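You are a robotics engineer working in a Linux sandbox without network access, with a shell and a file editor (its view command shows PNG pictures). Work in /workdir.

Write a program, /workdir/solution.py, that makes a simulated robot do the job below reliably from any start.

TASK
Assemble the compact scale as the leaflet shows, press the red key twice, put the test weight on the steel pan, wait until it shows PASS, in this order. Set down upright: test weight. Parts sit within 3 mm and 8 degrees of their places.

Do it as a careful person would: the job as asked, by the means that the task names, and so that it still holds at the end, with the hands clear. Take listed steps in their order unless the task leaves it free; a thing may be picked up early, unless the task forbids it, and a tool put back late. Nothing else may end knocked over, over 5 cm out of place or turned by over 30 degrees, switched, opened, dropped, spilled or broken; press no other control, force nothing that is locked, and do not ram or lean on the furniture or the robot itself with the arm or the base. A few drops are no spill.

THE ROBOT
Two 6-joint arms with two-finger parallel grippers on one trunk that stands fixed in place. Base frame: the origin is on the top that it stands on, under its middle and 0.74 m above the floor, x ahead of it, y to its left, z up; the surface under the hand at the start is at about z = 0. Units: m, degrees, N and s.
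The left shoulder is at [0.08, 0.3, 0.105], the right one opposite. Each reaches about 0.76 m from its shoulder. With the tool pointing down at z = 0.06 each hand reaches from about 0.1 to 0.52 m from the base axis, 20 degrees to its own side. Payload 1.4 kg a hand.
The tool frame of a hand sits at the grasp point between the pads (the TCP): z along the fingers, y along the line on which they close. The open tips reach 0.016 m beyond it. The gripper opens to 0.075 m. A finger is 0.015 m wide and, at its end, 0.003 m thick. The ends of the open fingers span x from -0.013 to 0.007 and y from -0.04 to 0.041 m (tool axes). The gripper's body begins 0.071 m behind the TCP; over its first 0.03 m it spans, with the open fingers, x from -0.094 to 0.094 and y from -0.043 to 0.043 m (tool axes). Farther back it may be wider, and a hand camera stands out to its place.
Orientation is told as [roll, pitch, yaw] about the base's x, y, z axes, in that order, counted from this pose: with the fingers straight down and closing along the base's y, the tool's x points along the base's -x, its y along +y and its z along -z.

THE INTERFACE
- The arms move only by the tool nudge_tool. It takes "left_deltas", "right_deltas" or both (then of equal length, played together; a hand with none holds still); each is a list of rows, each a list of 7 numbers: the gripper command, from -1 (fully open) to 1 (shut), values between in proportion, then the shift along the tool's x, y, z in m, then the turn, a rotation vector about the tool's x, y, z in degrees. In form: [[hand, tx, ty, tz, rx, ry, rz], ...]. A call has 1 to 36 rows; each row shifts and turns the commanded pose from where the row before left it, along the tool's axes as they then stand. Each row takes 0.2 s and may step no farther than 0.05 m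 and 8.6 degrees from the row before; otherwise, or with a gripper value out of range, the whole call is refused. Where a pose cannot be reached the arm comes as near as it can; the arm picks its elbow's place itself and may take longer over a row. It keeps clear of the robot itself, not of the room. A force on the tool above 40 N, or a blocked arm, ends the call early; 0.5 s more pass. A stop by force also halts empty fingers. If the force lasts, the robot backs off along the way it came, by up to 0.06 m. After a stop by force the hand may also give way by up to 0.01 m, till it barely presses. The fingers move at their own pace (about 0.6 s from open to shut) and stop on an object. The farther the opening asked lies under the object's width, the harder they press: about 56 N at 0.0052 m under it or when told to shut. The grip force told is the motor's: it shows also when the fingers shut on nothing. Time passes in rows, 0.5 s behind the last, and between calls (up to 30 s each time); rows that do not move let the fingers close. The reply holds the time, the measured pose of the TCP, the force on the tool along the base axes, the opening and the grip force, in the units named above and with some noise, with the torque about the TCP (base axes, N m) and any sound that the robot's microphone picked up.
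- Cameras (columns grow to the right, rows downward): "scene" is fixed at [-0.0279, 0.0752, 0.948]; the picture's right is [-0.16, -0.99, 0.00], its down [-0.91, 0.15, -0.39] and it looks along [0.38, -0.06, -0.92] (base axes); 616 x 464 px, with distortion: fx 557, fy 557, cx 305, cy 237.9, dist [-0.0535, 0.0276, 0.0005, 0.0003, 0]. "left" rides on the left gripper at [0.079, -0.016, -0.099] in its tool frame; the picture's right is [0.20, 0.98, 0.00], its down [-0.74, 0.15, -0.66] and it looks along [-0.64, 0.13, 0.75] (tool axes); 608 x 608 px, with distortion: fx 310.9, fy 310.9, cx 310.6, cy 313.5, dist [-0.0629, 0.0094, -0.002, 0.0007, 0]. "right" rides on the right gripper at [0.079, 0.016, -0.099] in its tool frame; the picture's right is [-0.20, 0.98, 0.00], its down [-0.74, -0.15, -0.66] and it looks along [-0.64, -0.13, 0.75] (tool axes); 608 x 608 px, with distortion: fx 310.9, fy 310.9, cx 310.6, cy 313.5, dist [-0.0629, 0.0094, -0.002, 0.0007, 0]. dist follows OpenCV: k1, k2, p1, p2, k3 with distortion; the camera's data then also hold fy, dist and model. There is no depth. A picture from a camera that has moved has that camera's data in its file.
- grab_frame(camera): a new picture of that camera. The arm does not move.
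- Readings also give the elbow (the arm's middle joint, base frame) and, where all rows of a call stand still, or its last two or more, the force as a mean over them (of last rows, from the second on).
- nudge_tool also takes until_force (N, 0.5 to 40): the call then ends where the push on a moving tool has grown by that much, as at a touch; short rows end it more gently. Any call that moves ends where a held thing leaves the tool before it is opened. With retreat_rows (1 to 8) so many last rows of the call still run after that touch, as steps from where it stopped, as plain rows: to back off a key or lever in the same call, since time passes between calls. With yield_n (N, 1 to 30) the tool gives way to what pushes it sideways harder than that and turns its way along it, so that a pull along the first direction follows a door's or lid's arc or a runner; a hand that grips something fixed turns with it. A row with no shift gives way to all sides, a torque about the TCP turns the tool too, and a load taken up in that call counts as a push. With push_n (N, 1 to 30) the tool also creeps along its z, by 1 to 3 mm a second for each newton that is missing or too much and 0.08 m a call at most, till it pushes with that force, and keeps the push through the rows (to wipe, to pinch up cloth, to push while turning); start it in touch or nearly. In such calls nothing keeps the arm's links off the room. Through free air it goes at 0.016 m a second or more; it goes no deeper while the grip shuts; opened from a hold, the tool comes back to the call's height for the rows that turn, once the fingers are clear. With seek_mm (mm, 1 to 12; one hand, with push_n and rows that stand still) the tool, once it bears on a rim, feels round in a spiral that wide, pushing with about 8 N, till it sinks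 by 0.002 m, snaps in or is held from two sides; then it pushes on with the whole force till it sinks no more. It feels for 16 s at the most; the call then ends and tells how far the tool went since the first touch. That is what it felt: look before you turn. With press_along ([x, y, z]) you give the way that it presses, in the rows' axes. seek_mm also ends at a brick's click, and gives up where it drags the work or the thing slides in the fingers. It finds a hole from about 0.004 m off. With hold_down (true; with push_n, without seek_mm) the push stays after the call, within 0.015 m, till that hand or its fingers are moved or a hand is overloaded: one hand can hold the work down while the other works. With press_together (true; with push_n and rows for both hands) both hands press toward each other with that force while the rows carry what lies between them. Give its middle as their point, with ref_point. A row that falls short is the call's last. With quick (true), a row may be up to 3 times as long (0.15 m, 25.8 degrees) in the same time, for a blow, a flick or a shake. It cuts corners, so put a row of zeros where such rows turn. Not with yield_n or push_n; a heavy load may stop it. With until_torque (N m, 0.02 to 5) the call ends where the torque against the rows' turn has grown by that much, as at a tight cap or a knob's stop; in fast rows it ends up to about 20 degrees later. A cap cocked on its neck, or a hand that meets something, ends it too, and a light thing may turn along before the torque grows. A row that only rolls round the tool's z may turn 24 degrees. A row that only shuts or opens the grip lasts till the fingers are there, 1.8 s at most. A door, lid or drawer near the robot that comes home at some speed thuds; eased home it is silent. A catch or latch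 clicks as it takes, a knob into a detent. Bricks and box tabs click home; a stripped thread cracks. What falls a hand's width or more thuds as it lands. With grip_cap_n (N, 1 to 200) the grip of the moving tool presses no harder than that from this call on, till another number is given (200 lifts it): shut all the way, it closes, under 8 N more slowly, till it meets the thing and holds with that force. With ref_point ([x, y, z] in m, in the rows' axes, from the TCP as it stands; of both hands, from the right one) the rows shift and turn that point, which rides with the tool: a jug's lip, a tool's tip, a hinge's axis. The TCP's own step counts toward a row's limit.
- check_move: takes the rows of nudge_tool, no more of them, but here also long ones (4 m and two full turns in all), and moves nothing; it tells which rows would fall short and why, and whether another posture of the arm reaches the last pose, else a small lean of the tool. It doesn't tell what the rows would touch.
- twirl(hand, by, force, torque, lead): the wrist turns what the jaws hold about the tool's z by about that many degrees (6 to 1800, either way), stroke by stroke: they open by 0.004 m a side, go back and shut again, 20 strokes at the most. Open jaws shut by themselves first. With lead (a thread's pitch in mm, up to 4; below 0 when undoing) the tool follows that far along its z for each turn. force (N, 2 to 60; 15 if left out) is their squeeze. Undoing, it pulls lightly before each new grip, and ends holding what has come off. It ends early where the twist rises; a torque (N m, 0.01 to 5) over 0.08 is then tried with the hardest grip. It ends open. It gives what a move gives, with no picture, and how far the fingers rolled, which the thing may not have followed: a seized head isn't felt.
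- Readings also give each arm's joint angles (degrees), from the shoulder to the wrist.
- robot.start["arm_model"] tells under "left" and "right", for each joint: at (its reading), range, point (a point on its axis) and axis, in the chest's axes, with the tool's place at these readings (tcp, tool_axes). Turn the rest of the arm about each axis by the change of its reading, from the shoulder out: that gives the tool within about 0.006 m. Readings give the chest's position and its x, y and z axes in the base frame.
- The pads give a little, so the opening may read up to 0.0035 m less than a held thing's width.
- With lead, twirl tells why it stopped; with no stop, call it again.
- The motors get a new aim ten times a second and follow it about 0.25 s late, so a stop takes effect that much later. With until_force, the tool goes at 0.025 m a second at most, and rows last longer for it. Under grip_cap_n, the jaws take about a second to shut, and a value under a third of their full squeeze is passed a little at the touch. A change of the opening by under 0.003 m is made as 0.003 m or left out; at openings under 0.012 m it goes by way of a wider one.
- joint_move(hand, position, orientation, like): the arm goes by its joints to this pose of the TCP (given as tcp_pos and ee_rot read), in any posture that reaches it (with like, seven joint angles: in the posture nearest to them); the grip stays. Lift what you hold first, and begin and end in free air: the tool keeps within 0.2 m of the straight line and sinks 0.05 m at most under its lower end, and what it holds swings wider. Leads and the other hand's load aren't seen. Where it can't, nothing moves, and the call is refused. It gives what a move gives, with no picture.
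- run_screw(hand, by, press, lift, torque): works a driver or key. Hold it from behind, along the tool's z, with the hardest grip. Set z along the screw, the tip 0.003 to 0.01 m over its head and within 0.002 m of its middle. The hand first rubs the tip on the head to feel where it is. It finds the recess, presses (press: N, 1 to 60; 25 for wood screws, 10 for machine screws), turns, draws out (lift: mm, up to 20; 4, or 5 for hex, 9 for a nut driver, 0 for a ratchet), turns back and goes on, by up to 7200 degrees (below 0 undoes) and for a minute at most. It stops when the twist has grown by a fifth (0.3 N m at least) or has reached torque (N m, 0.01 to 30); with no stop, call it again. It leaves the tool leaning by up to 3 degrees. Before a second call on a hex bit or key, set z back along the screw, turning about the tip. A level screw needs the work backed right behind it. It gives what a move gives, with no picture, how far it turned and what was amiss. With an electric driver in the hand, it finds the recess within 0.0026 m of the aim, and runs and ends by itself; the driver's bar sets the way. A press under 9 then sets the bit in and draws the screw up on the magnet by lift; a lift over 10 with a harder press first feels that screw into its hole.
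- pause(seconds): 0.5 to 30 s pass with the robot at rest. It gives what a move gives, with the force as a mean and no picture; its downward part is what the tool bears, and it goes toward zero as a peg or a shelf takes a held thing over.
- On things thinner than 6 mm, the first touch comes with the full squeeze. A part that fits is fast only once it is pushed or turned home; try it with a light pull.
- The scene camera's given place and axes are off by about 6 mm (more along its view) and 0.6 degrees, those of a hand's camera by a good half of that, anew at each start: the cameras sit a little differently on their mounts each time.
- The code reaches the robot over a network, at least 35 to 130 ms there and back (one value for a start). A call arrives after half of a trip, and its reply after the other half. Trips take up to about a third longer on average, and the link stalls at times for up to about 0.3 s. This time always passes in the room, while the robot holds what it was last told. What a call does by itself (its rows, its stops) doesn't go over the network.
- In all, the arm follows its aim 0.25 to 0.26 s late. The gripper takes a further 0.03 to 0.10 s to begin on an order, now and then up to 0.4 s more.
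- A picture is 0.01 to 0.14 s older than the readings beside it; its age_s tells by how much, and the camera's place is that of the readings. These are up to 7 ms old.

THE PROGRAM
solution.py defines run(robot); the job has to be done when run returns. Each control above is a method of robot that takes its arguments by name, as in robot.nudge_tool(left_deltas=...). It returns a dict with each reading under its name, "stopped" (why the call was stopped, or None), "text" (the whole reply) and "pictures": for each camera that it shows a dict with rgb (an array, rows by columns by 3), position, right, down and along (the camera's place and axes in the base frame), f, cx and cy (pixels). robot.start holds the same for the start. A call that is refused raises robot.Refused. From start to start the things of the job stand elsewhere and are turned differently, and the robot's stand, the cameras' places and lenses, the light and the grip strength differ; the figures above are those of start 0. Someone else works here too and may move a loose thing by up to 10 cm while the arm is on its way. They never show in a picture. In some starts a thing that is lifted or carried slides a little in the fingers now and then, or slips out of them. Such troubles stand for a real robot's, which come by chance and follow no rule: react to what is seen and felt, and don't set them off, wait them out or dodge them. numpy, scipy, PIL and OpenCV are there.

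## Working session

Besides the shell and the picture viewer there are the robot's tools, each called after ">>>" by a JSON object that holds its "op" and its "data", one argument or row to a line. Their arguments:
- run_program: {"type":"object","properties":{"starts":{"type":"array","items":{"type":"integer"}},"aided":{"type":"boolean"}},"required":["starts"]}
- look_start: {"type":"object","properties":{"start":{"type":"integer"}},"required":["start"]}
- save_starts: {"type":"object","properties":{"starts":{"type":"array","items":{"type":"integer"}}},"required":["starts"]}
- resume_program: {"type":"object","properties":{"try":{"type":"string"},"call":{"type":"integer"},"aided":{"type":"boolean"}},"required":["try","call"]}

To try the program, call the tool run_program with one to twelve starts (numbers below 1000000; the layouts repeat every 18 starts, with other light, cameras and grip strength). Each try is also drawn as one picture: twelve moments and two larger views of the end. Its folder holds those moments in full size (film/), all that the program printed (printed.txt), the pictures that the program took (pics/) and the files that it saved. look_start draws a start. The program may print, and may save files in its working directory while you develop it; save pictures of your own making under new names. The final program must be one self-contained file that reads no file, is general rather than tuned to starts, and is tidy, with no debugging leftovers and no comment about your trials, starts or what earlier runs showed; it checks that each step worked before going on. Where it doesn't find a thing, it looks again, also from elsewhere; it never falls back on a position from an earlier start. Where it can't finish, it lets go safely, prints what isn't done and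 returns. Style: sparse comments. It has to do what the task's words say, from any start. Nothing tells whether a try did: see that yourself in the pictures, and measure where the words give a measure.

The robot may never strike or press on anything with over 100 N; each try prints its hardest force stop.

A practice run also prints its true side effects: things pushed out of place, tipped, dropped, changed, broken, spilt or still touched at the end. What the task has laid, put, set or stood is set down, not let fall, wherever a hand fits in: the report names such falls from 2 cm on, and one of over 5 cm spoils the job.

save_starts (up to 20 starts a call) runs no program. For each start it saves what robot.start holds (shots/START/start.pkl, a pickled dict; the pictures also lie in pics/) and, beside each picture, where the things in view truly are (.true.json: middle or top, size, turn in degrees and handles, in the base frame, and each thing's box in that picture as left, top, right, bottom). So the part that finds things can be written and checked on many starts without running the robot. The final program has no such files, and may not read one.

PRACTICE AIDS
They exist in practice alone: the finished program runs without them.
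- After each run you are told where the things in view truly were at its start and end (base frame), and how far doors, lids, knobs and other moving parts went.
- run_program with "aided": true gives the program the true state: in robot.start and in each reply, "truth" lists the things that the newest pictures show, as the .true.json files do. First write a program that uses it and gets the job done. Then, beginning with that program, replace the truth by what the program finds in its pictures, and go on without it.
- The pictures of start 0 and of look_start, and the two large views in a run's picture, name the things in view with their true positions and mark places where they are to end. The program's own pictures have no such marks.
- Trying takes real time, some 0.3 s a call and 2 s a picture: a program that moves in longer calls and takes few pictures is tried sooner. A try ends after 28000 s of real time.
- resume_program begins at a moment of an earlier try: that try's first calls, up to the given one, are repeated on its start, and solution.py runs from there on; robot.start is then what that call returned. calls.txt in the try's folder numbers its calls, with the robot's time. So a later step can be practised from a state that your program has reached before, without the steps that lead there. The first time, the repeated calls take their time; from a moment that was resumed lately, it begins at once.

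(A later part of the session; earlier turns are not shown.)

```bash
cd /workdir; ls; ls runs | tail -15; wc -l src/*.py; cat dev/lg.sh
```

```text
build.py
dev
pics
runs
shots
solution.py
src
src_v1
src_v2
src_v3
src_v4
src_v5
start0
v
035_start53
037_start53
037_start8
038_start48
038_start51
038_start53
038_start54
038_start55
038_start56
038_start57
038_start58
038_start59
038_start60
038_start61
038_start8
  112 src/p1_geom.py
   67 src/p2_kin.py
  219 src/p3_vision.py
  189 src/p4_models.py
  212 src/p5_arm.py
  100 src/p6_terrain.py
  239 src/p7_find.py
   76 src/p8_plan.py
  570 src/p9_job.py
 1784 total
#!/bin/bash
# compact trouble summary of runs
for d in /workdir/runs/$1*; do echo "== $(basename $d): $(grep -v "^Looking" $d/printed.txt | head -1 | cut -c1-90)"
awk '/ PLAN /{if($0~/True/)st++; pl++} / off /{of++} / within 6/{wi++} / SLID/{sl++} /ASTRAY|!!/{print "    " substr($0,1,130)} / aside /{as++} / DONE /{n=$NF; printf "%s:%s", substr(n,1,3), (pl>1?"P" pl:"") (as?"A" as:"") (of>2?"o" of:"") (wi>1?"w" wi:"") (sl?"S" sl:""); printf " "; pl=st=of=wi=sl=as=0} END{print " | rest P" pl " A" as " o" of " w" wi " S" sl}' $d/log.txt; done
```

```bash
cd /workdir; cat src/p9_job.py
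```

```text
# ---------------------------------------------------------------- the job

class Astray(Failed):
    """A part is not where it was thought to be."""


class Part:
    """A part and its pose. While it is held, grasp is the tool's pose in its frame, and taken is that at the pick."""

    def __init__(self, kind, M):
        self.kind, self.pose = kind, M
        self.arm, self.grasp, self.taken, self.origin, self.width = None, None, None, None, 0.0

    @property
    def solids(self):
        return [move(self.pose, corners) for corners in self.kind.solids]

    @property
    def middle(self):
        return move(self.pose, self.kind.middle)

    def bulk(self):
        """Points all over the hand and the part in it."""
        return np.vstack([skin(self.width, self.arm.side), move(inv(self.grasp), self.kind.points)])

    def squashed(self):
        """The part's shape between the fingers."""
        if not self.kind.give:
            return self.kind.shape
        across, share = self.taken[:3, 1], max(0, 1 - (self.arm.width + MM) / self.width)
        return Shape([(corners - share * np.outer(corners @ across, across), colour) for corners, colour in self.kind.shape.solids])

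    def in_hand(self, view, slides, lower=0.0):
        """Fits the part as it was taken, or so much lower; it may have slid along the given tool directions."""
        doubt, about = spread([0.7, 1.5, 0.7], [0.4, 0.5, 0.4]), adjoint(self.taken @ shift(PAD))
        slides = np.array(slides) * [1, 0, 1] * 1.2 * MM
        doubt[3:, 3:] += slides.T @ slides
        return fit(self.squashed(), [view], shift(-lower * Z) @ self.arm.tool @ inv(self.taken), about @ doubt @ about.T)


def miss(kind, M, goal):
    """How far a part at M is from the goal: the shift of its middle and its turn, in world axes."""
    twin = min(kind.twins, key=lambda twin: norm(rotvec((M @ twin)[:3, :3] @ goal[:3, :3].T)))
    R = aligning(goal[:3, 2], M[:3, 2]) if kind.round else (M @ twin)[:3, :3] @ goal[:3, :3].T
    return move(M, kind.middle) - move(goal, kind.middle), rotvec(R)


def sits(M, seat):
    off, turned = miss(seat.kind, M, seat.pose)
    return norm(off) < seat.tolerance and norm(turned) < 5 * DEG


def centred(grasp, planned):
    """The grasp that results when the fingers close on a part and square it up."""
    return planned @ exp(log(inv(planned) @ grasp) * [0, 1, 0, 1, 0, 1])


def clearance(tool, points, terrain):
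    """The lift from the given pose after which the points are clear of everything near them."""
    return shift(Z * (max(0, -terrain.gaps(tool[None], points)[0, 2]) + 4 * MM))


class Job:
    SPOTS = np.array([(-0.15, 0.06), (-0.12, 0.25), (0.04, 0.28), (0.04, 0.14), (-0.05, 0.17)])
    UNSEEN = solid(rectangle(-30, 0, 230, 420), 0, 72)
    NUDGES = np.array([(0, 0, 0), (0, 0, 0), (0, -1.2, 0), (0, 1.2, 0), (1.2, 0, 0), (-1.2, 0, 0)]) * MM
    ORDER = (BATTERY, GUARD, SEAL, SUPPORT, COVER, PAN, LEVEL, WEIGHT)

    def __init__(self, robot):
        self.robot = robot
        scale = find_scale(View(robot.start["pictures"]["scene"]))
        if scale.score < 0.5:
            raise Failed("the scale is not to be seen")
        base = inv(pose(rot(Z * rotvec(scale.pose[:3, :3])[2]), scale.pose[:3, 3] * [1, 1, 0]))
        self.arms = [Arm(robot, side, base) for side in SIDES]
        self.stand = [move(base, corners) for corners in STAND]
        self.clutter = [BODY, *FITTINGS, *PEGS, *self.stand]
        self.todo = [seat.kind for seat in ASSEMBLY + [WEIGHING]]
        self.loose, self.fitted, self.unseen, self.handled, self.barred = [], [], [self.UNSEEN], {}, set()

    def solids(self, but=None):
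        return [corners for part in self.loose + self.fitted if part is not but for corners in part.solids]

    def terrain(self, but=None):
        return Terrain([PLANK, *LEAFLET, *self.clutter, *self.solids(but), *self.unseen])

    def isolate(self, views, part):
        """Sets of views to judge a part by: with all else covered and, on or next to the scale, as they are."""
        covered = [view.without(self.clutter + self.solids(part), 1) for view in views]
        near = (np.abs(move(part.pose, part.kind.crust)[:, :2]) < BODY[:, :2].max(0) + 4 * MM).all(1).any()
        return [covered, views] if near else [covered]

    # ------------------------------------------------------------ getting about

    def travel(self, arm, goals, terrain, points=None):
        """Takes the hand to the first of the goals to which there is a free way."""
        self.make_room(arm)
        for goal in goals:
            way = route(arm, goal, terrain, skin(arm.opening, arm.side) if points is None else points)
            if way is not None:
                arm.parked = False
                return arm.run(way + way[-1:])
        return False

    def make_room(self, arm):
        for other in self.arms:
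            if other is not arm:
                self.park(other)

    def park(self, arm):
        if not arm.parked:
            arm.fix, arm.opening = np.eye(4), arm.OPEN
            way = route(arm, arm.place(arm.rest), self.terrain(), skin(arm.opening, arm.side))
            arm.run(way or [q for q in (raised(arm, arm.tool, 0.06), arm.rest) if q is not None])
            arm.parked = True

    def look(self, arm):
        arm.fix = np.eye(4)
        view = arm.look()
        view.known = arm.register(view, self.solids())
        keep(view, self)  #dbg
        return view

    def observe(self, arm, point, distance, earlier=(), slant=25):
        """A view of the point from a new direction, in a list that is empty if there is none."""
        arm.fix, arm.opening, terrain = np.eye(4), arm.OPEN, self.terrain()
        if self.travel(arm, vantages(arm, np.asarray(point), distance, terrain, earlier, slant), terrain):
            return [self.look(arm)]
        return []

    def close_ups(self, arm, part, slant):
        views = []
        for _ in range(2):
            views += self.observe(arm, part.middle, 0.165 + max(0, part.kind.middle[2] - 0.01) * 1.5, views, slant)
        return views

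    # ------------------------------------------------------------ finding

    def calibrate(self, arm):
        views = []
        for x, distance in [(0, 0.26), (-0.02, 0.21), (0.02, 0.2), (-0.03, 0.19), (0, 0.19)] * 2:
            views += self.observe(arm, [x, 0, DECK], distance, views, 20)
            note("cal", arm.side, views[-1].known, views[-1].score)  #dbg
            if len(arm.sightings) >= 5:
                return views
        raise Failed("the %s camera does not find the scale" % arm.side)

    def survey(self):
        """Finds all loose parts anew. One that has been handled may have fallen anywhere."""
        before, self.loose, views, missing = self.loose, [], [], list(self.todo)
        self.unseen = [self.UNSEEN] + [solid(circle(80) + part.middle[:2] / MM, 0, 60 + kind.size[2] / MM)
                                       for kind, part in self.handled.items()]
        for attempt in range(3):
            for arm, sign in zip(self.arms, (1, -1)):
                if not arm.sightings:
                    views += self.calibrate(arm)
                for x, y in self.SPOTS + attempt * np.array([-0.03, 0.03]):
                    views += self.observe(arm, [x, sign * y, BOARD], 0.25, views * attempt, 10 + 10 * attempt)
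            for view in views:
                if not view.known:
                    view.pose = view.arm.predict(view.joints)[0]
            for kind in sorted(missing, key=lambda kind: (kind in self.handled, self.ORDER.index(kind))):
                clear = [view.without(self.clutter + self.solids(), 1) for view in views]
                found = detect(kind, clear, [part.pose for part in before if part.kind is kind])
                note("flat", kind.name, found.score, versus(self, Part(kind, found.pose))) if kind in self.handled or merit(found) <= kind.least else 0  #dbg
                if kind in self.handled:
                    found = self.search(kind, found, [[self.handled[kind].middle, -0.06 * X, 0.06 * X][attempt]])
                elif attempt and merit(found) <= kind.least:
                    found = self.search(kind, found, [])
                note("found", kind.name, found.score, versus(self, Part(kind, found.pose)))  #dbg
                if merit(found) > kind.least:
                    self.loose.append(Part(kind, found.pose))
                    missing.remove(kind)
            if not missing:
                self.unseen = []
                return
        raise Failed("the %s cannot be found" % missing[0].name)

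    def search(self, kind, found, points):
        """Tries to better a doubtful find by close looks at it and round the points, where a part may have fallen."""
        middle = move(found.pose, kind.middle)
        if found.count and all(norm(middle - point) > 0.08 for point in points):
            points = points + [middle]
        for x, y, _ in points:
            if merit(found) > 0.9:
                break
            views, centre = [], np.array([x, y, DECK])
            for slant in (8, 32, 32, 32):
                views += self.observe(self.arms[int(y < 0)], centre, 0.21 + kind.size[2], views, slant)
            note("search", centre / MM, len(views))  #dbg
            if views:
                terrain = Terrain([PLANK, *self.clutter, *self.solids()])
                found = max(found, detect_fallen(kind, views, terrain, centre), key=merit)
        return found

    def inspect(self, arm, part):
        """Measures a part from near by, and checks that its neighbours have not been moved."""
        views = self.close_ups(arm, part, 28)
        for other in self.loose:
            if norm(other.middle - part.middle) < 0.16 and views:
                sets = [clearest(some, other.kind, other.pose, 2) for some in self.isolate(views, other)]
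                fits = [(polish if other is part else measure)(other.kind, some, other.pose) for some in sets if some]
                if fits:
                    found = max(fits, key=merit)
                    note("inspect", other.kind.name, found.score, found.count, miss(other.kind, found.pose, other.pose)[0] / MM, versus(self, Part(other.kind, found.pose)))  #dbg
                    if found.score < other.kind.least - 0.1:
                        raise Astray("the %s is not where it was" % other.kind.name)
                    if other is part:
                        part.pose = found.pose

    def feel(self, part):
        arm = part.arm
        part.pose = arm.tool @ inv(part.grasp)
        if arm.emptied or arm.width < part.width - part.kind.give - 7 * MM:
            part.arm = None
            self.withdraw(arm)
            raise Astray("the %s has slipped from the hand" % part.kind.name)

    def regard(self, part):
        """Looks how a held part sits in the hand, and where that is; tells whether it can be made out."""
        self.feel(part)
        arm = part.arm
        kind = part.kind  #dbg
        view, uprights = self.look(arm), [arm.tool[2, :3], (part.origin @ part.taken)[2, :3]]
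        found = part.in_hand(view, uprights)
        if found.score < 0.5:
            slid = part.in_hand(view, uprights, 5 * MM)
            note("  SLID" if slid.score > found.score + 0.15 else "  wide", found.score, slid.score)  #dbg
            found = slid if slid.score > found.score + 0.15 else found
        note("held", view.known, view.score, found.score, found.count, log(shift(-PAD) @ inv(part.taken) @ inv(found.pose) @ arm.tool @ shift(PAD)) / UNITS, arm.width / MM, versus(self, Part(kind, found.pose)))  #dbg
        seen = found.score > 0.3
        part.grasp = inv(found.pose) @ arm.tool if seen else part.grasp
        part.pose = arm.tool @ inv(part.grasp)
        mark(view, part)  #dbg
        return seen

    def watch(self, arm, word, looks):
        """Waits for the display to show the word; gives all that was read."""
        views, read = [], []
        for attempt in range(looks):
            if attempt % 3 == 0:
                views += self.observe(arm, DISPLAY, 0.15, views, 15)
            else:
                self.robot.pause(seconds=0.5 + 0.2 * attempt)
                views.append(self.look(arm))
            read += [read_display(view) for view in views[-1:]]
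            note("display", word, read[-1:])  #dbg
            if word in read:
                break
        return read

    # ------------------------------------------------------------ handling

    def approach(self, step, barred):
        """Takes the open hand over a part; gives the lift that is left to go down, or bars a pose of the move."""
        arm, terrain = step.arm, self.terrain()
        self.make_room(arm)
        arm.opening = min(step.width + step.spare, arm.OPEN)
        rise = clearance(step.tool, skin(arm.opening, arm.side), terrain)
        if not arm.allows([arm.joints(step.place)]):
            barred.add((arm, step.place.tobytes()))
        elif arm.allows([arm.joints(step.tool)]) and self.travel(arm, [shift(12 * MM * Z) @ rise @ step.tool], terrain):
            return rise
        else:
            barred.add((arm, step.tool.tobytes()))
        return None

    def pick(self, part, step, rise):
        """Takes the part under the hand and lifts it."""
        arm, kind, planned = step.arm, part.kind, inv(part.pose) @ step.tool
        for _ in range(3):
            arm.descend(rise @ part.pose @ planned, 3 * MM, 4 * MM)
            view, about = self.look(arm), adjoint(inv(part.pose) @ shift(part.middle))
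            doubt = about @ spread([1, 1, 2], [2, 2, 0.5]) @ about.T
            found = max((fit(kind.shape, views, part.pose, doubt) for views in self.isolate([view], part)), key=merit)
            off = (arm.tool - rise @ found.pose @ planned)[:3, 3]
            note("hover", view.known, found.score, found.count, miss(kind, found.pose, part.pose)[0] / MM, off / MM)  #dbg
            if found.score < kind.least - 0.15:
                raise Astray("the %s is not under the hand" % kind.name)
            part.pose = found.pose
            if norm(off[:2]) < 3 * MM:
                break
        arm.descend(part.pose @ planned, 1.8 * MM, 1.3 * MM)
        part.arm, part.width, part.origin, self.handled[kind], arm.emptied = arm, step.width, part.pose, part, False
        note("down", log(inv(part.pose @ planned) @ arm.tool) / UNITS)  #dbg
        arm.clasp(kind.force)
        note("shut", arm.width / MM, step.width / MM, arm.reply[arm.side + "_grasp_force"])  #dbg
        if not -6 * MM - kind.give < arm.width - step.width < 3 * MM:
            self.release(part, step.spare)
            raise Astray("the fingers missed the %s" % kind.name)
        view = self.look(arm)
        part.taken = centred(inv(part.pose) @ arm.tool, planned)
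        found = part.in_hand(view, [np.cross(arm.tool[2, :3], Y)])
        part.grasp = part.taken = inv(found.pose) @ arm.tool if found.score > 0.3 else part.taken
        arm.load, arm.unsure = kind.weight, 10.0
        arm.glide(shift(Z * (0.025 + arm.load * 1.5 * MM)) @ arm.tool, pace=0.3)
        self.regard(part)

    def withdraw(self, arm):
        arm.load, arm.unsure = 0.0, 10.0
        way = [raised(arm, arm.tool, height) for height in (0.008, 0.02, 0.04)]
        arm.run([q for q in way if q is not None] or [arm.aim], 0.4)

    def release(self, part, spare):
        arm, part.arm = part.arm, None
        arm.grip(part.width + spare, grip_cap_n=200)
        self.withdraw(arm)

    def carry(self, part, goal):
        """Brings the held part over the goal; gives the lift that is left to go down, or None."""
        arm, terrain = part.arm, self.terrain(part)
        rise = clearance(goal @ part.grasp, part.bulk(), terrain)
        high = shift(10 * MM * Z) @ rise @ goal @ part.grasp
        if arm.chain.margin(arm.joints(np.array([high, goal @ part.grasp]))).min() > 0.7 * DEG:
            near = norm((arm.tool - high)[:2, 3]) < 8 * MM and norm(log(inv(high) @ arm.tool)[:3]) < 6 * DEG
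            if near or self.travel(arm, [high], terrain, part.bulk()):
                return rise
        self.feel(part)
        return None

    def set_aside(self, part, first=()):
        """Sets the held part down on a free spot."""
        arm, kind, terrain = part.arm, part.kind, self.terrain(part)

        def others():
            spots = [goal for goal, _ in stages(kind, part.pose, terrain)]
            for goals, lift in itertools.product((spots, [part.origin]), (0, 4 * MM, 9 * MM)):
                options = [grasp_costs(arm, kind, shift(lift * Z) @ goal, terrain, part.grasp[None], np.array([part.width]), REACHING)
                           for goal in goals]
                for cost, tools in sorted(options, key=lambda option: option[0].min())[:8]:
                    if np.isfinite(cost).any():
                        yield tools[cost.argmin(), 0] @ inv(part.grasp)

        for goal in itertools.chain(first, others()):
            rise = self.carry(part, goal)
            if rise is not None:
                self.regard(part)
                arm.descend(rise @ goal @ part.grasp, 3 * MM, 4 * MM)
                arm.glide(goal @ part.grasp, free=False)
                arm.push(1.5 + arm.load)
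                upright = pose(aligning(goal[:3, 2], Z) @ goal[:3, :3], goal[:3, 3]) if goal[2, 2] > 0.7 else goal
                part.pose = shift(sinkage(kind, upright, terrain) * Z) @ upright
                note("aside", goal[:3, 3] / MM)  #dbg
                return self.release(part, REACHING)
        gap = terrain.gaps(arm.tool[None], part.bulk())[0, 0]
        arm.glide(shift(-gap * Z) @ arm.tool, free=False)
        part.pose = arm.tool @ inv(part.grasp)
        self.release(part, REACHING)
        raise Astray("the %s had to be set down where it was" % kind.name)

    def aim(self, part, goal):
        """Lines the held part up just above the goal; gives the lift that is left to go down, or None."""
        for attempt in range(4):
            rise = self.carry(part, goal)
            if rise is None:
                return None
            part.arm.descend(rise @ goal @ part.grasp, 1.5 * MM, 3 * MM)
            seen = self.regard(part)
            off, turned = miss(part.kind, part.pose, rise @ goal)
            note("off", off / MM, turned / DEG)  #dbg
            if seen and norm(off[:2]) < (2.2 if part.kind.weight else 1.5) * MM and off[2] > -3.5 * MM and norm(turned) < 2 * DEG:
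                return rise
        return None

    def lower(self, part, goal, rise, seat):
        """Lowers the held part into its seat and pushes it home; tells whether it got there."""
        arm, start = part.arm, part.arm.tool

        def within(height):
            seen = self.regard(part) or not seat.snaps
            off, turned = miss(part.kind, part.pose, goal)
            note("within", height / MM, off / MM, turned / DEG, arm.reply[arm.side + "_ft_force"], arm.heard)  #dbg
            return seen and off[2] < height and norm(off[:2]) < 2.7 * MM and norm(turned) < 5 * DEG

        arm.heard, entry = "", min(rise[2, 3], (start - goal @ part.grasp)[2, 3]) - 3 * MM
        arm.glide(shift(entry * Z) @ goal @ part.grasp, goal @ part.grasp, free=False)
        if within(6.5 * MM) or "snap" in arm.heard:
            for force in seat.pushes:
                if "snap" in arm.heard or not arm.push(force):
                    break
                note("push", force, *[a / u for a, u in zip(miss(part.kind, arm.tool @ inv(part.grasp), goal), (MM, DEG))], arm.reply[arm.side + "_ft_force"], arm.heard)  #dbg
            if seat.pushes:
                arm.push(0.5)
            else:
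                arm.glide(shift(-1.5 * MM * Z) @ goal @ part.grasp, free=False)
            if "snap" in arm.heard or within(1.2 * MM if seat.snaps else 4 * MM):
                return True
        arm.glide(shift(5 * MM * Z) @ start)
        return False

    def insert(self, part, goal, seat):
        """Puts the held part into its seat, if that can be done with the present grasp."""
        bias = np.zeros(3)
        for nudge in self.NUDGES:
            aimed = shift(bias if bias.any() else nudge) @ goal
            rise = self.aim(part, aimed)
            if rise is None:
                return False
            if self.lower(part, aimed, rise, seat):
                return True
            # A part that has landed on a rim is highest on that side.
            high = np.cross(Z, miss(part.kind, part.pose, aimed)[1])
            bias = (aimed - goal)[:3, 3] - 1.2 * MM * unit(high) if norm(high) > 3.5 * DEG else np.zeros(3)
        return False

    def seated(self, arm, part, seat):
        """Checks by sound or by sight that a part that was let go sits in its seat."""
        kind, part.pose = part.kind, seat.pose
        if seat.snaps and "snap" in arm.heard:
            return True
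        views = self.close_ups(arm, part, 30)
        there = fit(kind.shape, views, seat.pose, spread(5, 1.2), (4, 4, 3, 2, 2))
        found = there if there.score > SURE else polish(kind, views, seat.pose)
        note("SEATED", kind.name, there.score, *[a / u for a, u in zip(miss(kind, there.pose, seat.pose), (MM, DEG))], found.score, miss(kind, found.pose, seat.pose)[0] / MM, versus(self, Part(kind, there.pose)))  #dbg
        found = there if there.score > max(0.4, found.score - 0.15) else found
        if found.score < 0.4:
            raise Astray("the %s is not in its place" % kind.name)
        part.pose = found.pose
        return sits(part.pose, seat)

    def fetch(self, seat):
        """Picks up a part for the seat; gives it, the move that was chosen and the part's goal."""
        def moves(part):
            terrain = self.terrain(part)
            sunk = sinkage(part.kind, part.pose, terrain)
            part.pose = shift(sunk * Z) @ part.pose if 0 < sunk < 2.5 * MM else part.pose
            return plan(self.arms, part.kind, part.pose, seat.pose, terrain)

        options = [(step, part) for part in self.loose if part.kind is seat.kind for step in itertools.islice(moves(part), 1)]
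        for first, part in sorted(options, key=lambda option: option[0].cost):
            self.inspect(first.arm, part)
            barred = set(self.barred)
            for step in moves(part):
                if len(barred) < 150 and barred.isdisjoint((step.arm, M.tobytes()) for M in (step.tool, step.place)):
                    note("PLAN", part.kind.name, step.arm.side, step.cost, step.staged, step.width / MM, step.spare / MM, step.place[:3, 3] / MM, step.tool[:3, 2])  #dbg
                    goal, rise = step.place @ inv(step.tool) @ part.pose, self.approach(step, barred)
                    if rise is not None:
                        self.pick(part, step, rise)
                        return part, step, goal
        raise Astray("there is no way to take the %s" % seat.kind.name)

    def bring(self, seat):
        """Makes one move towards filling the seat; gives the part if it then sits there."""
        part, step, goal = self.fetch(seat)
        if step.staged or not self.insert(part, goal, seat):
            self.barred.add((step.arm, step.place.tobytes()))
            self.set_aside(part, [goal] * step.staged)
            return None
        self.release(part, LEAVING)
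        return part if self.seated(step.arm, part, seat) else None

    def settled(self, seat):
        """A loose part that has been found sitting in a seat without a snap."""
        return next((part for part in self.loose if part.kind is seat.kind and not seat.snaps and sits(part.pose, seat)), None)

    def undo(self, kind):
        """Counts a fitted part as loose again."""
        part = self.handled[kind] = next(part for part in self.fitted if part.kind is kind)
        self.fitted.remove(part)
        self.loose.append(part)
        self.todo.append(kind)
        return part

    def mend(self, seat):
        """Puts back a part that a falling one may have knocked out of its seat."""
        part = self.undo(seat.kind)
        try:
            self.seated(min(self.arms, key=lambda arm: arm.parked), part, seat)
        except Astray:
            self.survey()
        self.install(seat)

    # ------------------------------------------------------------ the steps

    def install(self, seat):
        for _ in range(10):
            try:
                part = self.settled(seat) or self.bring(seat)
            except Astray as trouble:
                print("Looking again: %s." % trouble)
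                note("ASTRAY", trouble)  #dbg
                self.survey()
                if seat is WEIGHING and WEIGHT in self.handled and not self.settled(seat):
                    self.mend(ASSEMBLY[-1])
                continue
            if part:
                note("DONE", part.kind.name)  #dbg
                part.pose = seat.pose
                self.loose.remove(part)
                self.fitted.append(part)
                self.todo.remove(part.kind)
                self.handled.pop(part.kind, None)
                return
        raise Failed("the %s does not go into its place" % seat.kind.name)

    def press(self, word):
        """Presses the red key once, after which the display shows the word."""
        for force in (4, 7, 11):
            terrain = self.terrain()
            options = []
            for arm in self.arms:
                costs, tools = grasp_costs(arm, TOUCH, shift(KEY), terrain, TOUCH.grasps, TOUCH.widths, 0)
                options += zip((costs + TOUCH.costs).ravel(), itertools.repeat(arm), tools.reshape(-1, 4, 4))
            for cost, arm, tool in sorted(options, key=lambda option: option[0])[:60]:
                self.make_room(arm)
                arm.opening = 0.0
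                if np.isfinite(cost) and self.travel(arm, [shift(20 * MM * Z) @ tool], terrain):
                    break
            else:
                raise Failed("there is no way to the red key")
            self.look(arm)
            arm.heard = ""
            arm.descend(tool, 2 * MM, 2 * MM)
            arm.push(force, 6 * MM + (arm.tool - tool)[2, 3], pace=0.05)
            note("pressing", force, (arm.tool - tool)[:3, 3] / MM, arm.reply[arm.side + "_ft_force"], arm.heard)  #dbg
            arm.glide(shift(20 * MM * Z) @ tool, pace=0.5)
            if word in self.watch(arm, word, 4) or "click" in arm.heard:
                return
        raise Failed("the red key does not respond")

    def wait_for_pass(self, repeats=2):
        read = []
        for arm in sorted(self.arms, key=lambda arm: arm.parked):
            read += self.watch(arm, "PASS", 8)
            if "PASS" in read:
                return
        if not repeats or read.count("SOOO") + read.count("CAL") < 4:
            raise Failed("the display does not show PASS")
        print("The scale has not taken the test weight; calibrating again.")
        self.undo(WEIGHT)
        self.set_aside(self.fetch(WEIGHING)[0])
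        read = self.watch(self.arms[0], "SOOO", 4)
        for word in [] if "SOOO" in read else ["SOOO"] if "CAL" in read else ["CAL", "SOOO"]:
            self.press(word)
        self.install(WEIGHING)
        self.wait_for_pass(repeats - 1)

    def clear_away(self):
        """Sets down whatever is still held, and takes both hands back."""
        for part in self.loose:
            if part.arm:
                with contextlib.suppress(Astray):
                    self.set_aside(part)
        for arm in self.arms:
            self.park(arm)


def run(robot):
    steps = [("find the parts", Job.survey)]
    steps += [("fit the " + seat.kind.name, partial(Job.install, seat=seat)) for seat in ASSEMBLY]
    steps += [("press the red key", partial(Job.press, word="CAL")),
              ("press the red key again", partial(Job.press, word="SOOO")),
              ("put the test weight on the pan", partial(Job.install, seat=WEIGHING)),
              ("wait for PASS", Job.wait_for_pass)]
    job = None
    try:
        job = Job(robot)
        _STATE["job"] = job  #dbg
        while steps:
            steps[0][1](job)
            del steps[0]
        print("The scale is assembled and shows PASS.")
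    except (Failed, robot.Refused) as trouble:
        print("Stopped: %s. Not done: %s." % (trouble, "; ".join(name for name, _ in steps)))
    try:
        if job:
            job.clear_away()
    except (Failed, robot.Refused) as trouble:
        print("The hands are not clear: %s." % trouble)
```

```bash
cd /workdir; bash dev/lg.sh 038; echo; grep -n "DONE" runs/038_start55/log.txt; awk '/DONE.*level/{f=1} f' runs/038_start55/log.txt | cut -c1-230 | head -90
```

```text
== 038_start48: The scale is assembled and shows PASS.
bat: bat: cov: lev: sea:P3A1w2 gua: sup: pan: wei:  | rest P0 A0 o0 w0 S0
== 038_start51: The scale is assembled and shows PASS.
bat:o3 bat: cov: lev: sea: gua: sup:P2 pan: wei:  | rest P0 A0 o0 w0 S0
== 038_start53: The scale is assembled and shows PASS.
bat: bat:P2A1o3 cov: lev:     c275 v71 ASTRAY the pan support is not where it was
sea:P2o3w2 gua: sup: pan:     c551 v140 !! nudge_tool None [('right hand out of reach, approached as far as the arm can', "row 1 (row 1: the arm can't take that
    c558 v142 ASTRAY the test weight is not where it was
pan:A1o4 wei:P3A2  | rest P0 A0 o0 w0 S0
== 038_start54: The scale is assembled and shows PASS.
    c70 v21 ASTRAY the battery is not where it was
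bat:P2A1 bat:P2A1 cov: lev: sea:o3 gua: sup: pan: wei:P2A1  | rest P0 A0 o0 w0 S0
== 038_start55: Stopped: the steel pan cannot be found. Not done: put the test weight on the pan; wait for
bat: bat:P2A1 cov: lev:P2A1 sea: gua: sup:P2A1 pan:     c482 v123 ASTRAY the test weight is not in its place
pan:     c625 v161 ASTRAY the test weight is not in its place
    c689 v181 ASTRAY there is no way to take the steel pan
 | rest P2 A1 o2 w1 S0
== 038_start56: The scale is assembled and shows PASS.
bat: bat:o3 cov: lev: sea: gua:     c291 v77 ASTRAY the pan support is not where it was
sup: pan: wei:  | rest P0 A0 o0 w0 S0
== 038_start57: Stopped: the battery does not go into its place. Not done: fit the battery; fit the batter
    c72 v21 ASTRAY the battery is not where it was
bat:o3     c143 v40 ASTRAY there is no way to take the battery
    c175 v50 ASTRAY there is no way to take the battery
    c209 v60 ASTRAY there is no way to take the battery
    c243 v70 ASTRAY there is no way to take the battery
    c277 v80 ASTRAY there is no way to take the battery
    c311 v90 ASTRAY there is no way to take the battery
    c345 v100 ASTRAY there is no way to take the battery
    c379 v110 ASTRAY there is no way to take the battery
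    c413 v120 ASTRAY there is no way to take the battery
    c447 v130 ASTRAY there is no way to take the battery
 | rest P0 A0 o0 w0 S0
== 038_start58: The scale is assembled and shows PASS.
bat:     c107 v29 ASTRAY the battery is not where it was
bat:P2A1 cov: lev: sea: gua: sup:P2A1 pan: wei:P2A1  | rest P0 A0 o0 w0 S0
== 038_start59: The scale is assembled and shows PASS.
bat: bat: cov:     c160 v42 ASTRAY the bubble level is not where it was
lev:P3A2 sea: gua: sup: pan: wei:  | rest P0 A0 o0 w0 S0
== 038_start60: The scale is assembled and shows PASS.
    c69 v21 ASTRAY the battery is not where it was
bat:P2A1 bat:P2A1 cov: lev:P2A1 sea: gua: sup:P8A1 pan: wei:  | rest P0 A0 o0 w0 S0
== 038_start61: The scale is assembled and shows PASS.
bat: bat:P2A1 cov: lev: sea: gua:     c323 v81 ASTRAY the pan support is not under the hand
sup:P2 pan: wei:  | rest P0 A0 o0 w0 S0
== 038_start8: The scale is assembled and shows PASS.
bat: bat: cov: lev: sea: gua: sup: pan: wei:  | rest P0 A0 o0 w0 S0

38:c95 v26 DONE battery
72:c153 v40 DONE battery
93:c187 v48 DONE battery cover
127:c251 v64 DONE bubble level
147:c286 v74 DONE dust seal
167:c323 v84 DONE pan guard
199:c380 v97 DONE pan support
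220:c418 v108 DONE steel pan
254:c550 v143 DONE steel pan
c251 v64 DONE bubble level
c257 v66 inspect dust seal 0.84 217 [0.4 0.3 0.1] err[-0.2 0.7 -0.6] tilt 0
c257 v66 PLAN dust seal left 0.83 False 30.00 14.00 [-3.5 0.0 48.0] [-0.0 -0.0 -1.0]
c262 v66    align [-0.4 0.9 -1.2] [0.1 0.1 -0.1]
c263 v67 hover True 0.95 123 [0.1 0.1 0.1] [-1.0 1.5 -0.8]
c264 v67    align [-0.4 -1.3 0.4] [-0.3 0.1 -0.0]
c264 v67 down [0.2 0.2 0.0 0.8 -1.1 -0.4]
c266 v67 shut 22.60 30.00 3.70
c269 v69 held True 0.83 0.81 62 [0.1 0.7 -0.1 0.2 -0.1 -0.3] 22.60 err[0.4 0.3 0.2] tilt 0
c272 v69    align [-0.9 0.4 -0.5] [0.2 0.3 0.2]
c273 v70 held True 0.96 0.75 56 [0.0 0.9 -0.0 0.2 -0.1 -0.2] 22.60 err[0.4 0.9 0.2] tilt 2
c273 v70 off [-0.6 0.9 -1.1] [0.4 0.2 0.0]
c275 v71   wide 0.37 0.37
c275 v71 held True 0.97 0.37 34 [0.0 0.9 -0.0 0.0 0.2 -0.2] 28.90 err[-0.2 -0.3 -0.5] tilt 0
c275 v71 within 6.50 [-0.2 -0.3 -0.8] [0.2 0.0 0.0] [3.0 -2.3 2.4] 
c276 v71 push 2 [-0.1 -0.2 -1.0] [0.1 -0.1 0.0] [1.4 -0.8 3.4] 
c278 v72   wide 0.38 0.34
c278 v72 held True 0.97 0.38 35 [0.0 1.0 -0.0 0.0 0.1 -0.1] 29.10 err[-0.1 -0.3 -0.4] tilt 0
c278 v72 within 4.00 [-0.1 -0.3 -0.7] [0.1 -0.1 0.0] [-0.6 0.4 1.0] 
c286 v74 SEATED dust seal 0.70 [-0.3 -0.3 -0.6] [-1.4 -1.2 0.0] 0.70 [-0.4 -0.4 -0.7] err[-0.3 -0.3 -0.3] tilt 0
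c286 v74 DONE dust seal
c294 v76 inspect pan guard 0.87 709 [0.2 0.2 0.2] err[0.3 0.0 1.3] tilt 0
c294 v76 inspect pan support 0.69 82 [-0.3 0.3 -0.3] err[-0.2 0.2 0.5] tilt 0
c294 v76 inspect steel pan 0.99 153 [0.4 0.5 -0.1] err[0.6 0.5 -0.5] tilt 0
c294 v76 PLAN pan guard right 0.78 False 60.00 14.00 [6.5 -0.0 52.5] [-0.0 0.0 -1.0]
c299 v76    align [1.5 0.5 -0.2] [0.2 -0.3 -0.2]
c300 v77 hover True 0.80 320 [0.4 -0.3 -0.5] [1.3 0.7 0.3]
c301 v77    align [1.2 -0.6 0.4] [-0.3 -0.5 -0.1]
c301 v77 down [0.1 -0.5 0.1 -1.4 -0.0 -0.4]
c303 v77 shut 58.90 60.00 20.50
c306 v79 held True 1.00 0.77 294 [-0.1 0.1 -0.0 -0.0 0.0 -0.1] 58.90 err[0.6 0.3 0.9] tilt 0
c309 v79    align [0.5 0.7 -0.5] [-0.4 -0.2 0.0]
c310 v80 held True 0.97 0.72 276 [-0.1 0.3 0.0 0.0 0.1 -0.1] 58.90 err[0.4 0.0 1.4] tilt 1
c310 v80 off [0.4 0.0 -0.5] [-0.4 -0.4 0.4]
c312 v81 held True 0.93 0.55 208 [0.1 0.3 0.1 0.1 0.0 0.0] 58.90 err[0.1 -0.0 1.2] tilt 0
c312 v81 within 6.50 [0.1 -0.0 0.3] [0.1 -0.0 0.1] [-0.2 1.2 1.9] 
c313 v81 push 4 [0.5 -0.3 0.0] [-0.0 -0.0 0.1] [2.2 2.0 7.0] 
c315 v82 held True 0.91 0.52 197 [-0.0 0.3 0.0 0.1 0.1 0.0] 58.90 err[0.2 -0.2 1.1] tilt 0
c315 v82 within 4.00 [0.2 -0.2 0.2] [-0.1 -0.0 0.0] [0.7 0.4 2.2] 
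c323 v84 SEATED pan guard 0.61 [0.2 0.7 -0.9] [0.2 -0.0 0.2] 0.62 [0.2 0.7 -1.0] err[0.2 0.7 -0.0] tilt 0
c323 v84 DONE pan guard
c329 v86 inspect pan support 0.78 323 [-0.2 -0.3 0.7] err[-0.0 -0.4 1.6] tilt 0
c329 v86 inspect steel pan 1.00 240 [0.3 -0.2 0.3] err[0.5 -0.2 -0.1] tilt 0
c329 v86 PLAN pan support right 5.12 True 67.00 14.00 [-19.5 -202.0 31.5] [-0.0 -0.0 -1.0]
c334 v86    align [-0.2 -0.4 -2.3] [-0.3 0.3 0.2]
c335 v87 hover True 0.69 135 [-0.1 -0.5 -0.3] [-0.5 -0.9 -1.9]
c336 v87    align [-0.3 0.7 0.8] [-0.1 0.1 0.1]
c336 v87 down [-0.1 0.1 -0.1 -0.6 0.4 -0.8]
c338 v87 shut 66.50 67.00 32.30
c341 v89 held True 0.96 0.74 123 [-0.2 -0.1 -0.2 0.1 0.1 -0.2] 66.50 err[0.2 -0.5 1.5] tilt 0
c344 v90 held True 0.93 0.95 161 [-0.2 0.2 -0.1 -0.0 0.1 -0.0] 66.50 err[1.4 -0.2 0.7] tilt 1
c345 v90    align [-0.1 0.1 0.6] [0.2 -0.2 -0.3]
c347 v90 aside [-20.0 -202.0 9.0]
c355 v92 inspect pan support 0.85 355 [-0.1 0.1 1.0] err[0.9 0.1 0.9] tilt 0
c355 v92 inspect steel pan 0.99 78 [0.8 -0.2 -0.2] err[1.0 -0.2 -0.6] tilt 0
c355 v92 inspect test weight 0.67 138 [1.0 1.4 0.3] err[1.0 1.2 1.9] tilt 0
c355 v92 PLAN pan support right 0.98 False 16.00 14.00 [-3.5 -0.0 60.0] [-0.0 -0.0 -1.0]
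c360 v92    align [-0.0 -0.1 0.5] [-0.0 -0.0 -0.4]
c361 v93 hover True 0.87 146 [-0.3 0.1 0.2] [-0.6 -1.3 0.4]
c362 v93    align [-0.0 0.6 -0.3] [0.0 -0.1 0.2]
c362 v93 down [-0.1 0.0 -0.2 0.6 -0.0 0.3]
c364 v93 shut 15.40 16.00 34.80
c367 v95 held True 1.00 0.94 105 [-0.0 -0.0 -0.0 0.0 0.0 -0.1] 15.40 err[-0.1 -0.5 1.5] tilt 0
c370 v95    align [-0.1 -0.9 -1.0] [-0.1 0.1 0.0]
c371 v96 held True 0.97 0.73 82 [-0.1 -0.1 -0.1 0.1 0.2 -0.2] 15.40 err[-0.2 0.2 1.4] tilt 0
c371 v96 off [-0.2 -0.8 -1.4] [-0.2 0.1 0.1]
c373 v97 held True 0.98 0.58 65 [-0.0 0.0 -0.0 0.0 0.1 -0.1] 15.40 err[-0.2 -0.2 1.5] tilt 1
c373 v97 within 6.50 [-0.2 -0.2 2.2] [0.0 -0.1 0.2] [0.7 0.9 4.6] 
c374 v97 push 5 [0.0 -0.5 1.4] [-0.1 -0.2 0.1] [0.9 0.0 6.2] 
c375 v97 push 8 [0.1 -0.8 0.9] [-0.3 -0.3 0.1] [-0.2 -1.2 8.1] 
c376 v97 push 12 [0.3 -0.9 0.6] [-0.4 -0.3 0.1] [0.8 1.3 13.7] 
c377 v97 push 16 [0.6 -0.7 -1.1] [-0.5 -0.2 0.2] [0.9 0.8 17.8] snap
c380 v97 DONE pan support
c386 v99 inspect steel pan 0.98 319 [0.1 -0.3 -0.1] err[0.3 -0.3 -0.1] tilt 0
c386 v99 PLAN steel pan right 0.39 False 49.00 14.00 [-5.2 0.0 65.9] [0.1 0.0 -1.0]
c391 v99    align [0.7 0.3 0.1] [-0.2 0.2 0.1]
c392 v100 hover True 0.99 152 [-0.2 0.3 0.0] [1.1 0.7 0.1]
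c393 v100    align [0.0 0.3 0.1] [-0.0 0.3 -0.1]
c393 v100 down [0.1 0.3 0.1 -0.1 0.3 -0.1]
c395 v100 shut 48.50 49.00 21.10
c398 v102 held True 0.98 0.97 110 [-0.0 -0.1 -0.0 -0.1 -0.0 0.2] 48.50 err[-0.2 0.5 0.4] tilt 0
c401 v102    align [0.3 0.4 1.8] [0.2 -0.2 0.2]
c402 v103 held True 0.97 0.96 108 [0.2 0.0 -0.0 0.1 -0.1 -0.0] 48.50 err[-0.3 -0.1 -0.1] tilt 0
c402 v103 off [1.7 -0.1 1.7] [0.3 -0.2 0.1]
c404 v103    align [-0.1 -0.2 -0.4] [0.0 -0.0 -0.0]
c405 v104 held True 0.97 0.98 111 [0.1 -0.0 -0.0 0.1 -0.2 0.0] 48.50 err[0.2 0.4 0.8] tilt 0
c405 v104 off [-0.8 0.4 -0.4] [-0.1 0.0 0.1]
c407 v105 held True 0.97 0.98 111 [-0.0 -0.1 -0.1 -0.2 -0.0 0.4] 48.50 err[-0.4 0.3 0.4] tilt 0
c407 v105 within 6.50 [-0.4 0.3 1.9] [-0.1 -0.1 0.2] [-0.6 -0.6 0.5] 
c408 v105 push 3 [-0.6 0.2 -0.2] [-0.3 0.1 -0.1] [1.2 0.2 3.0] 
```

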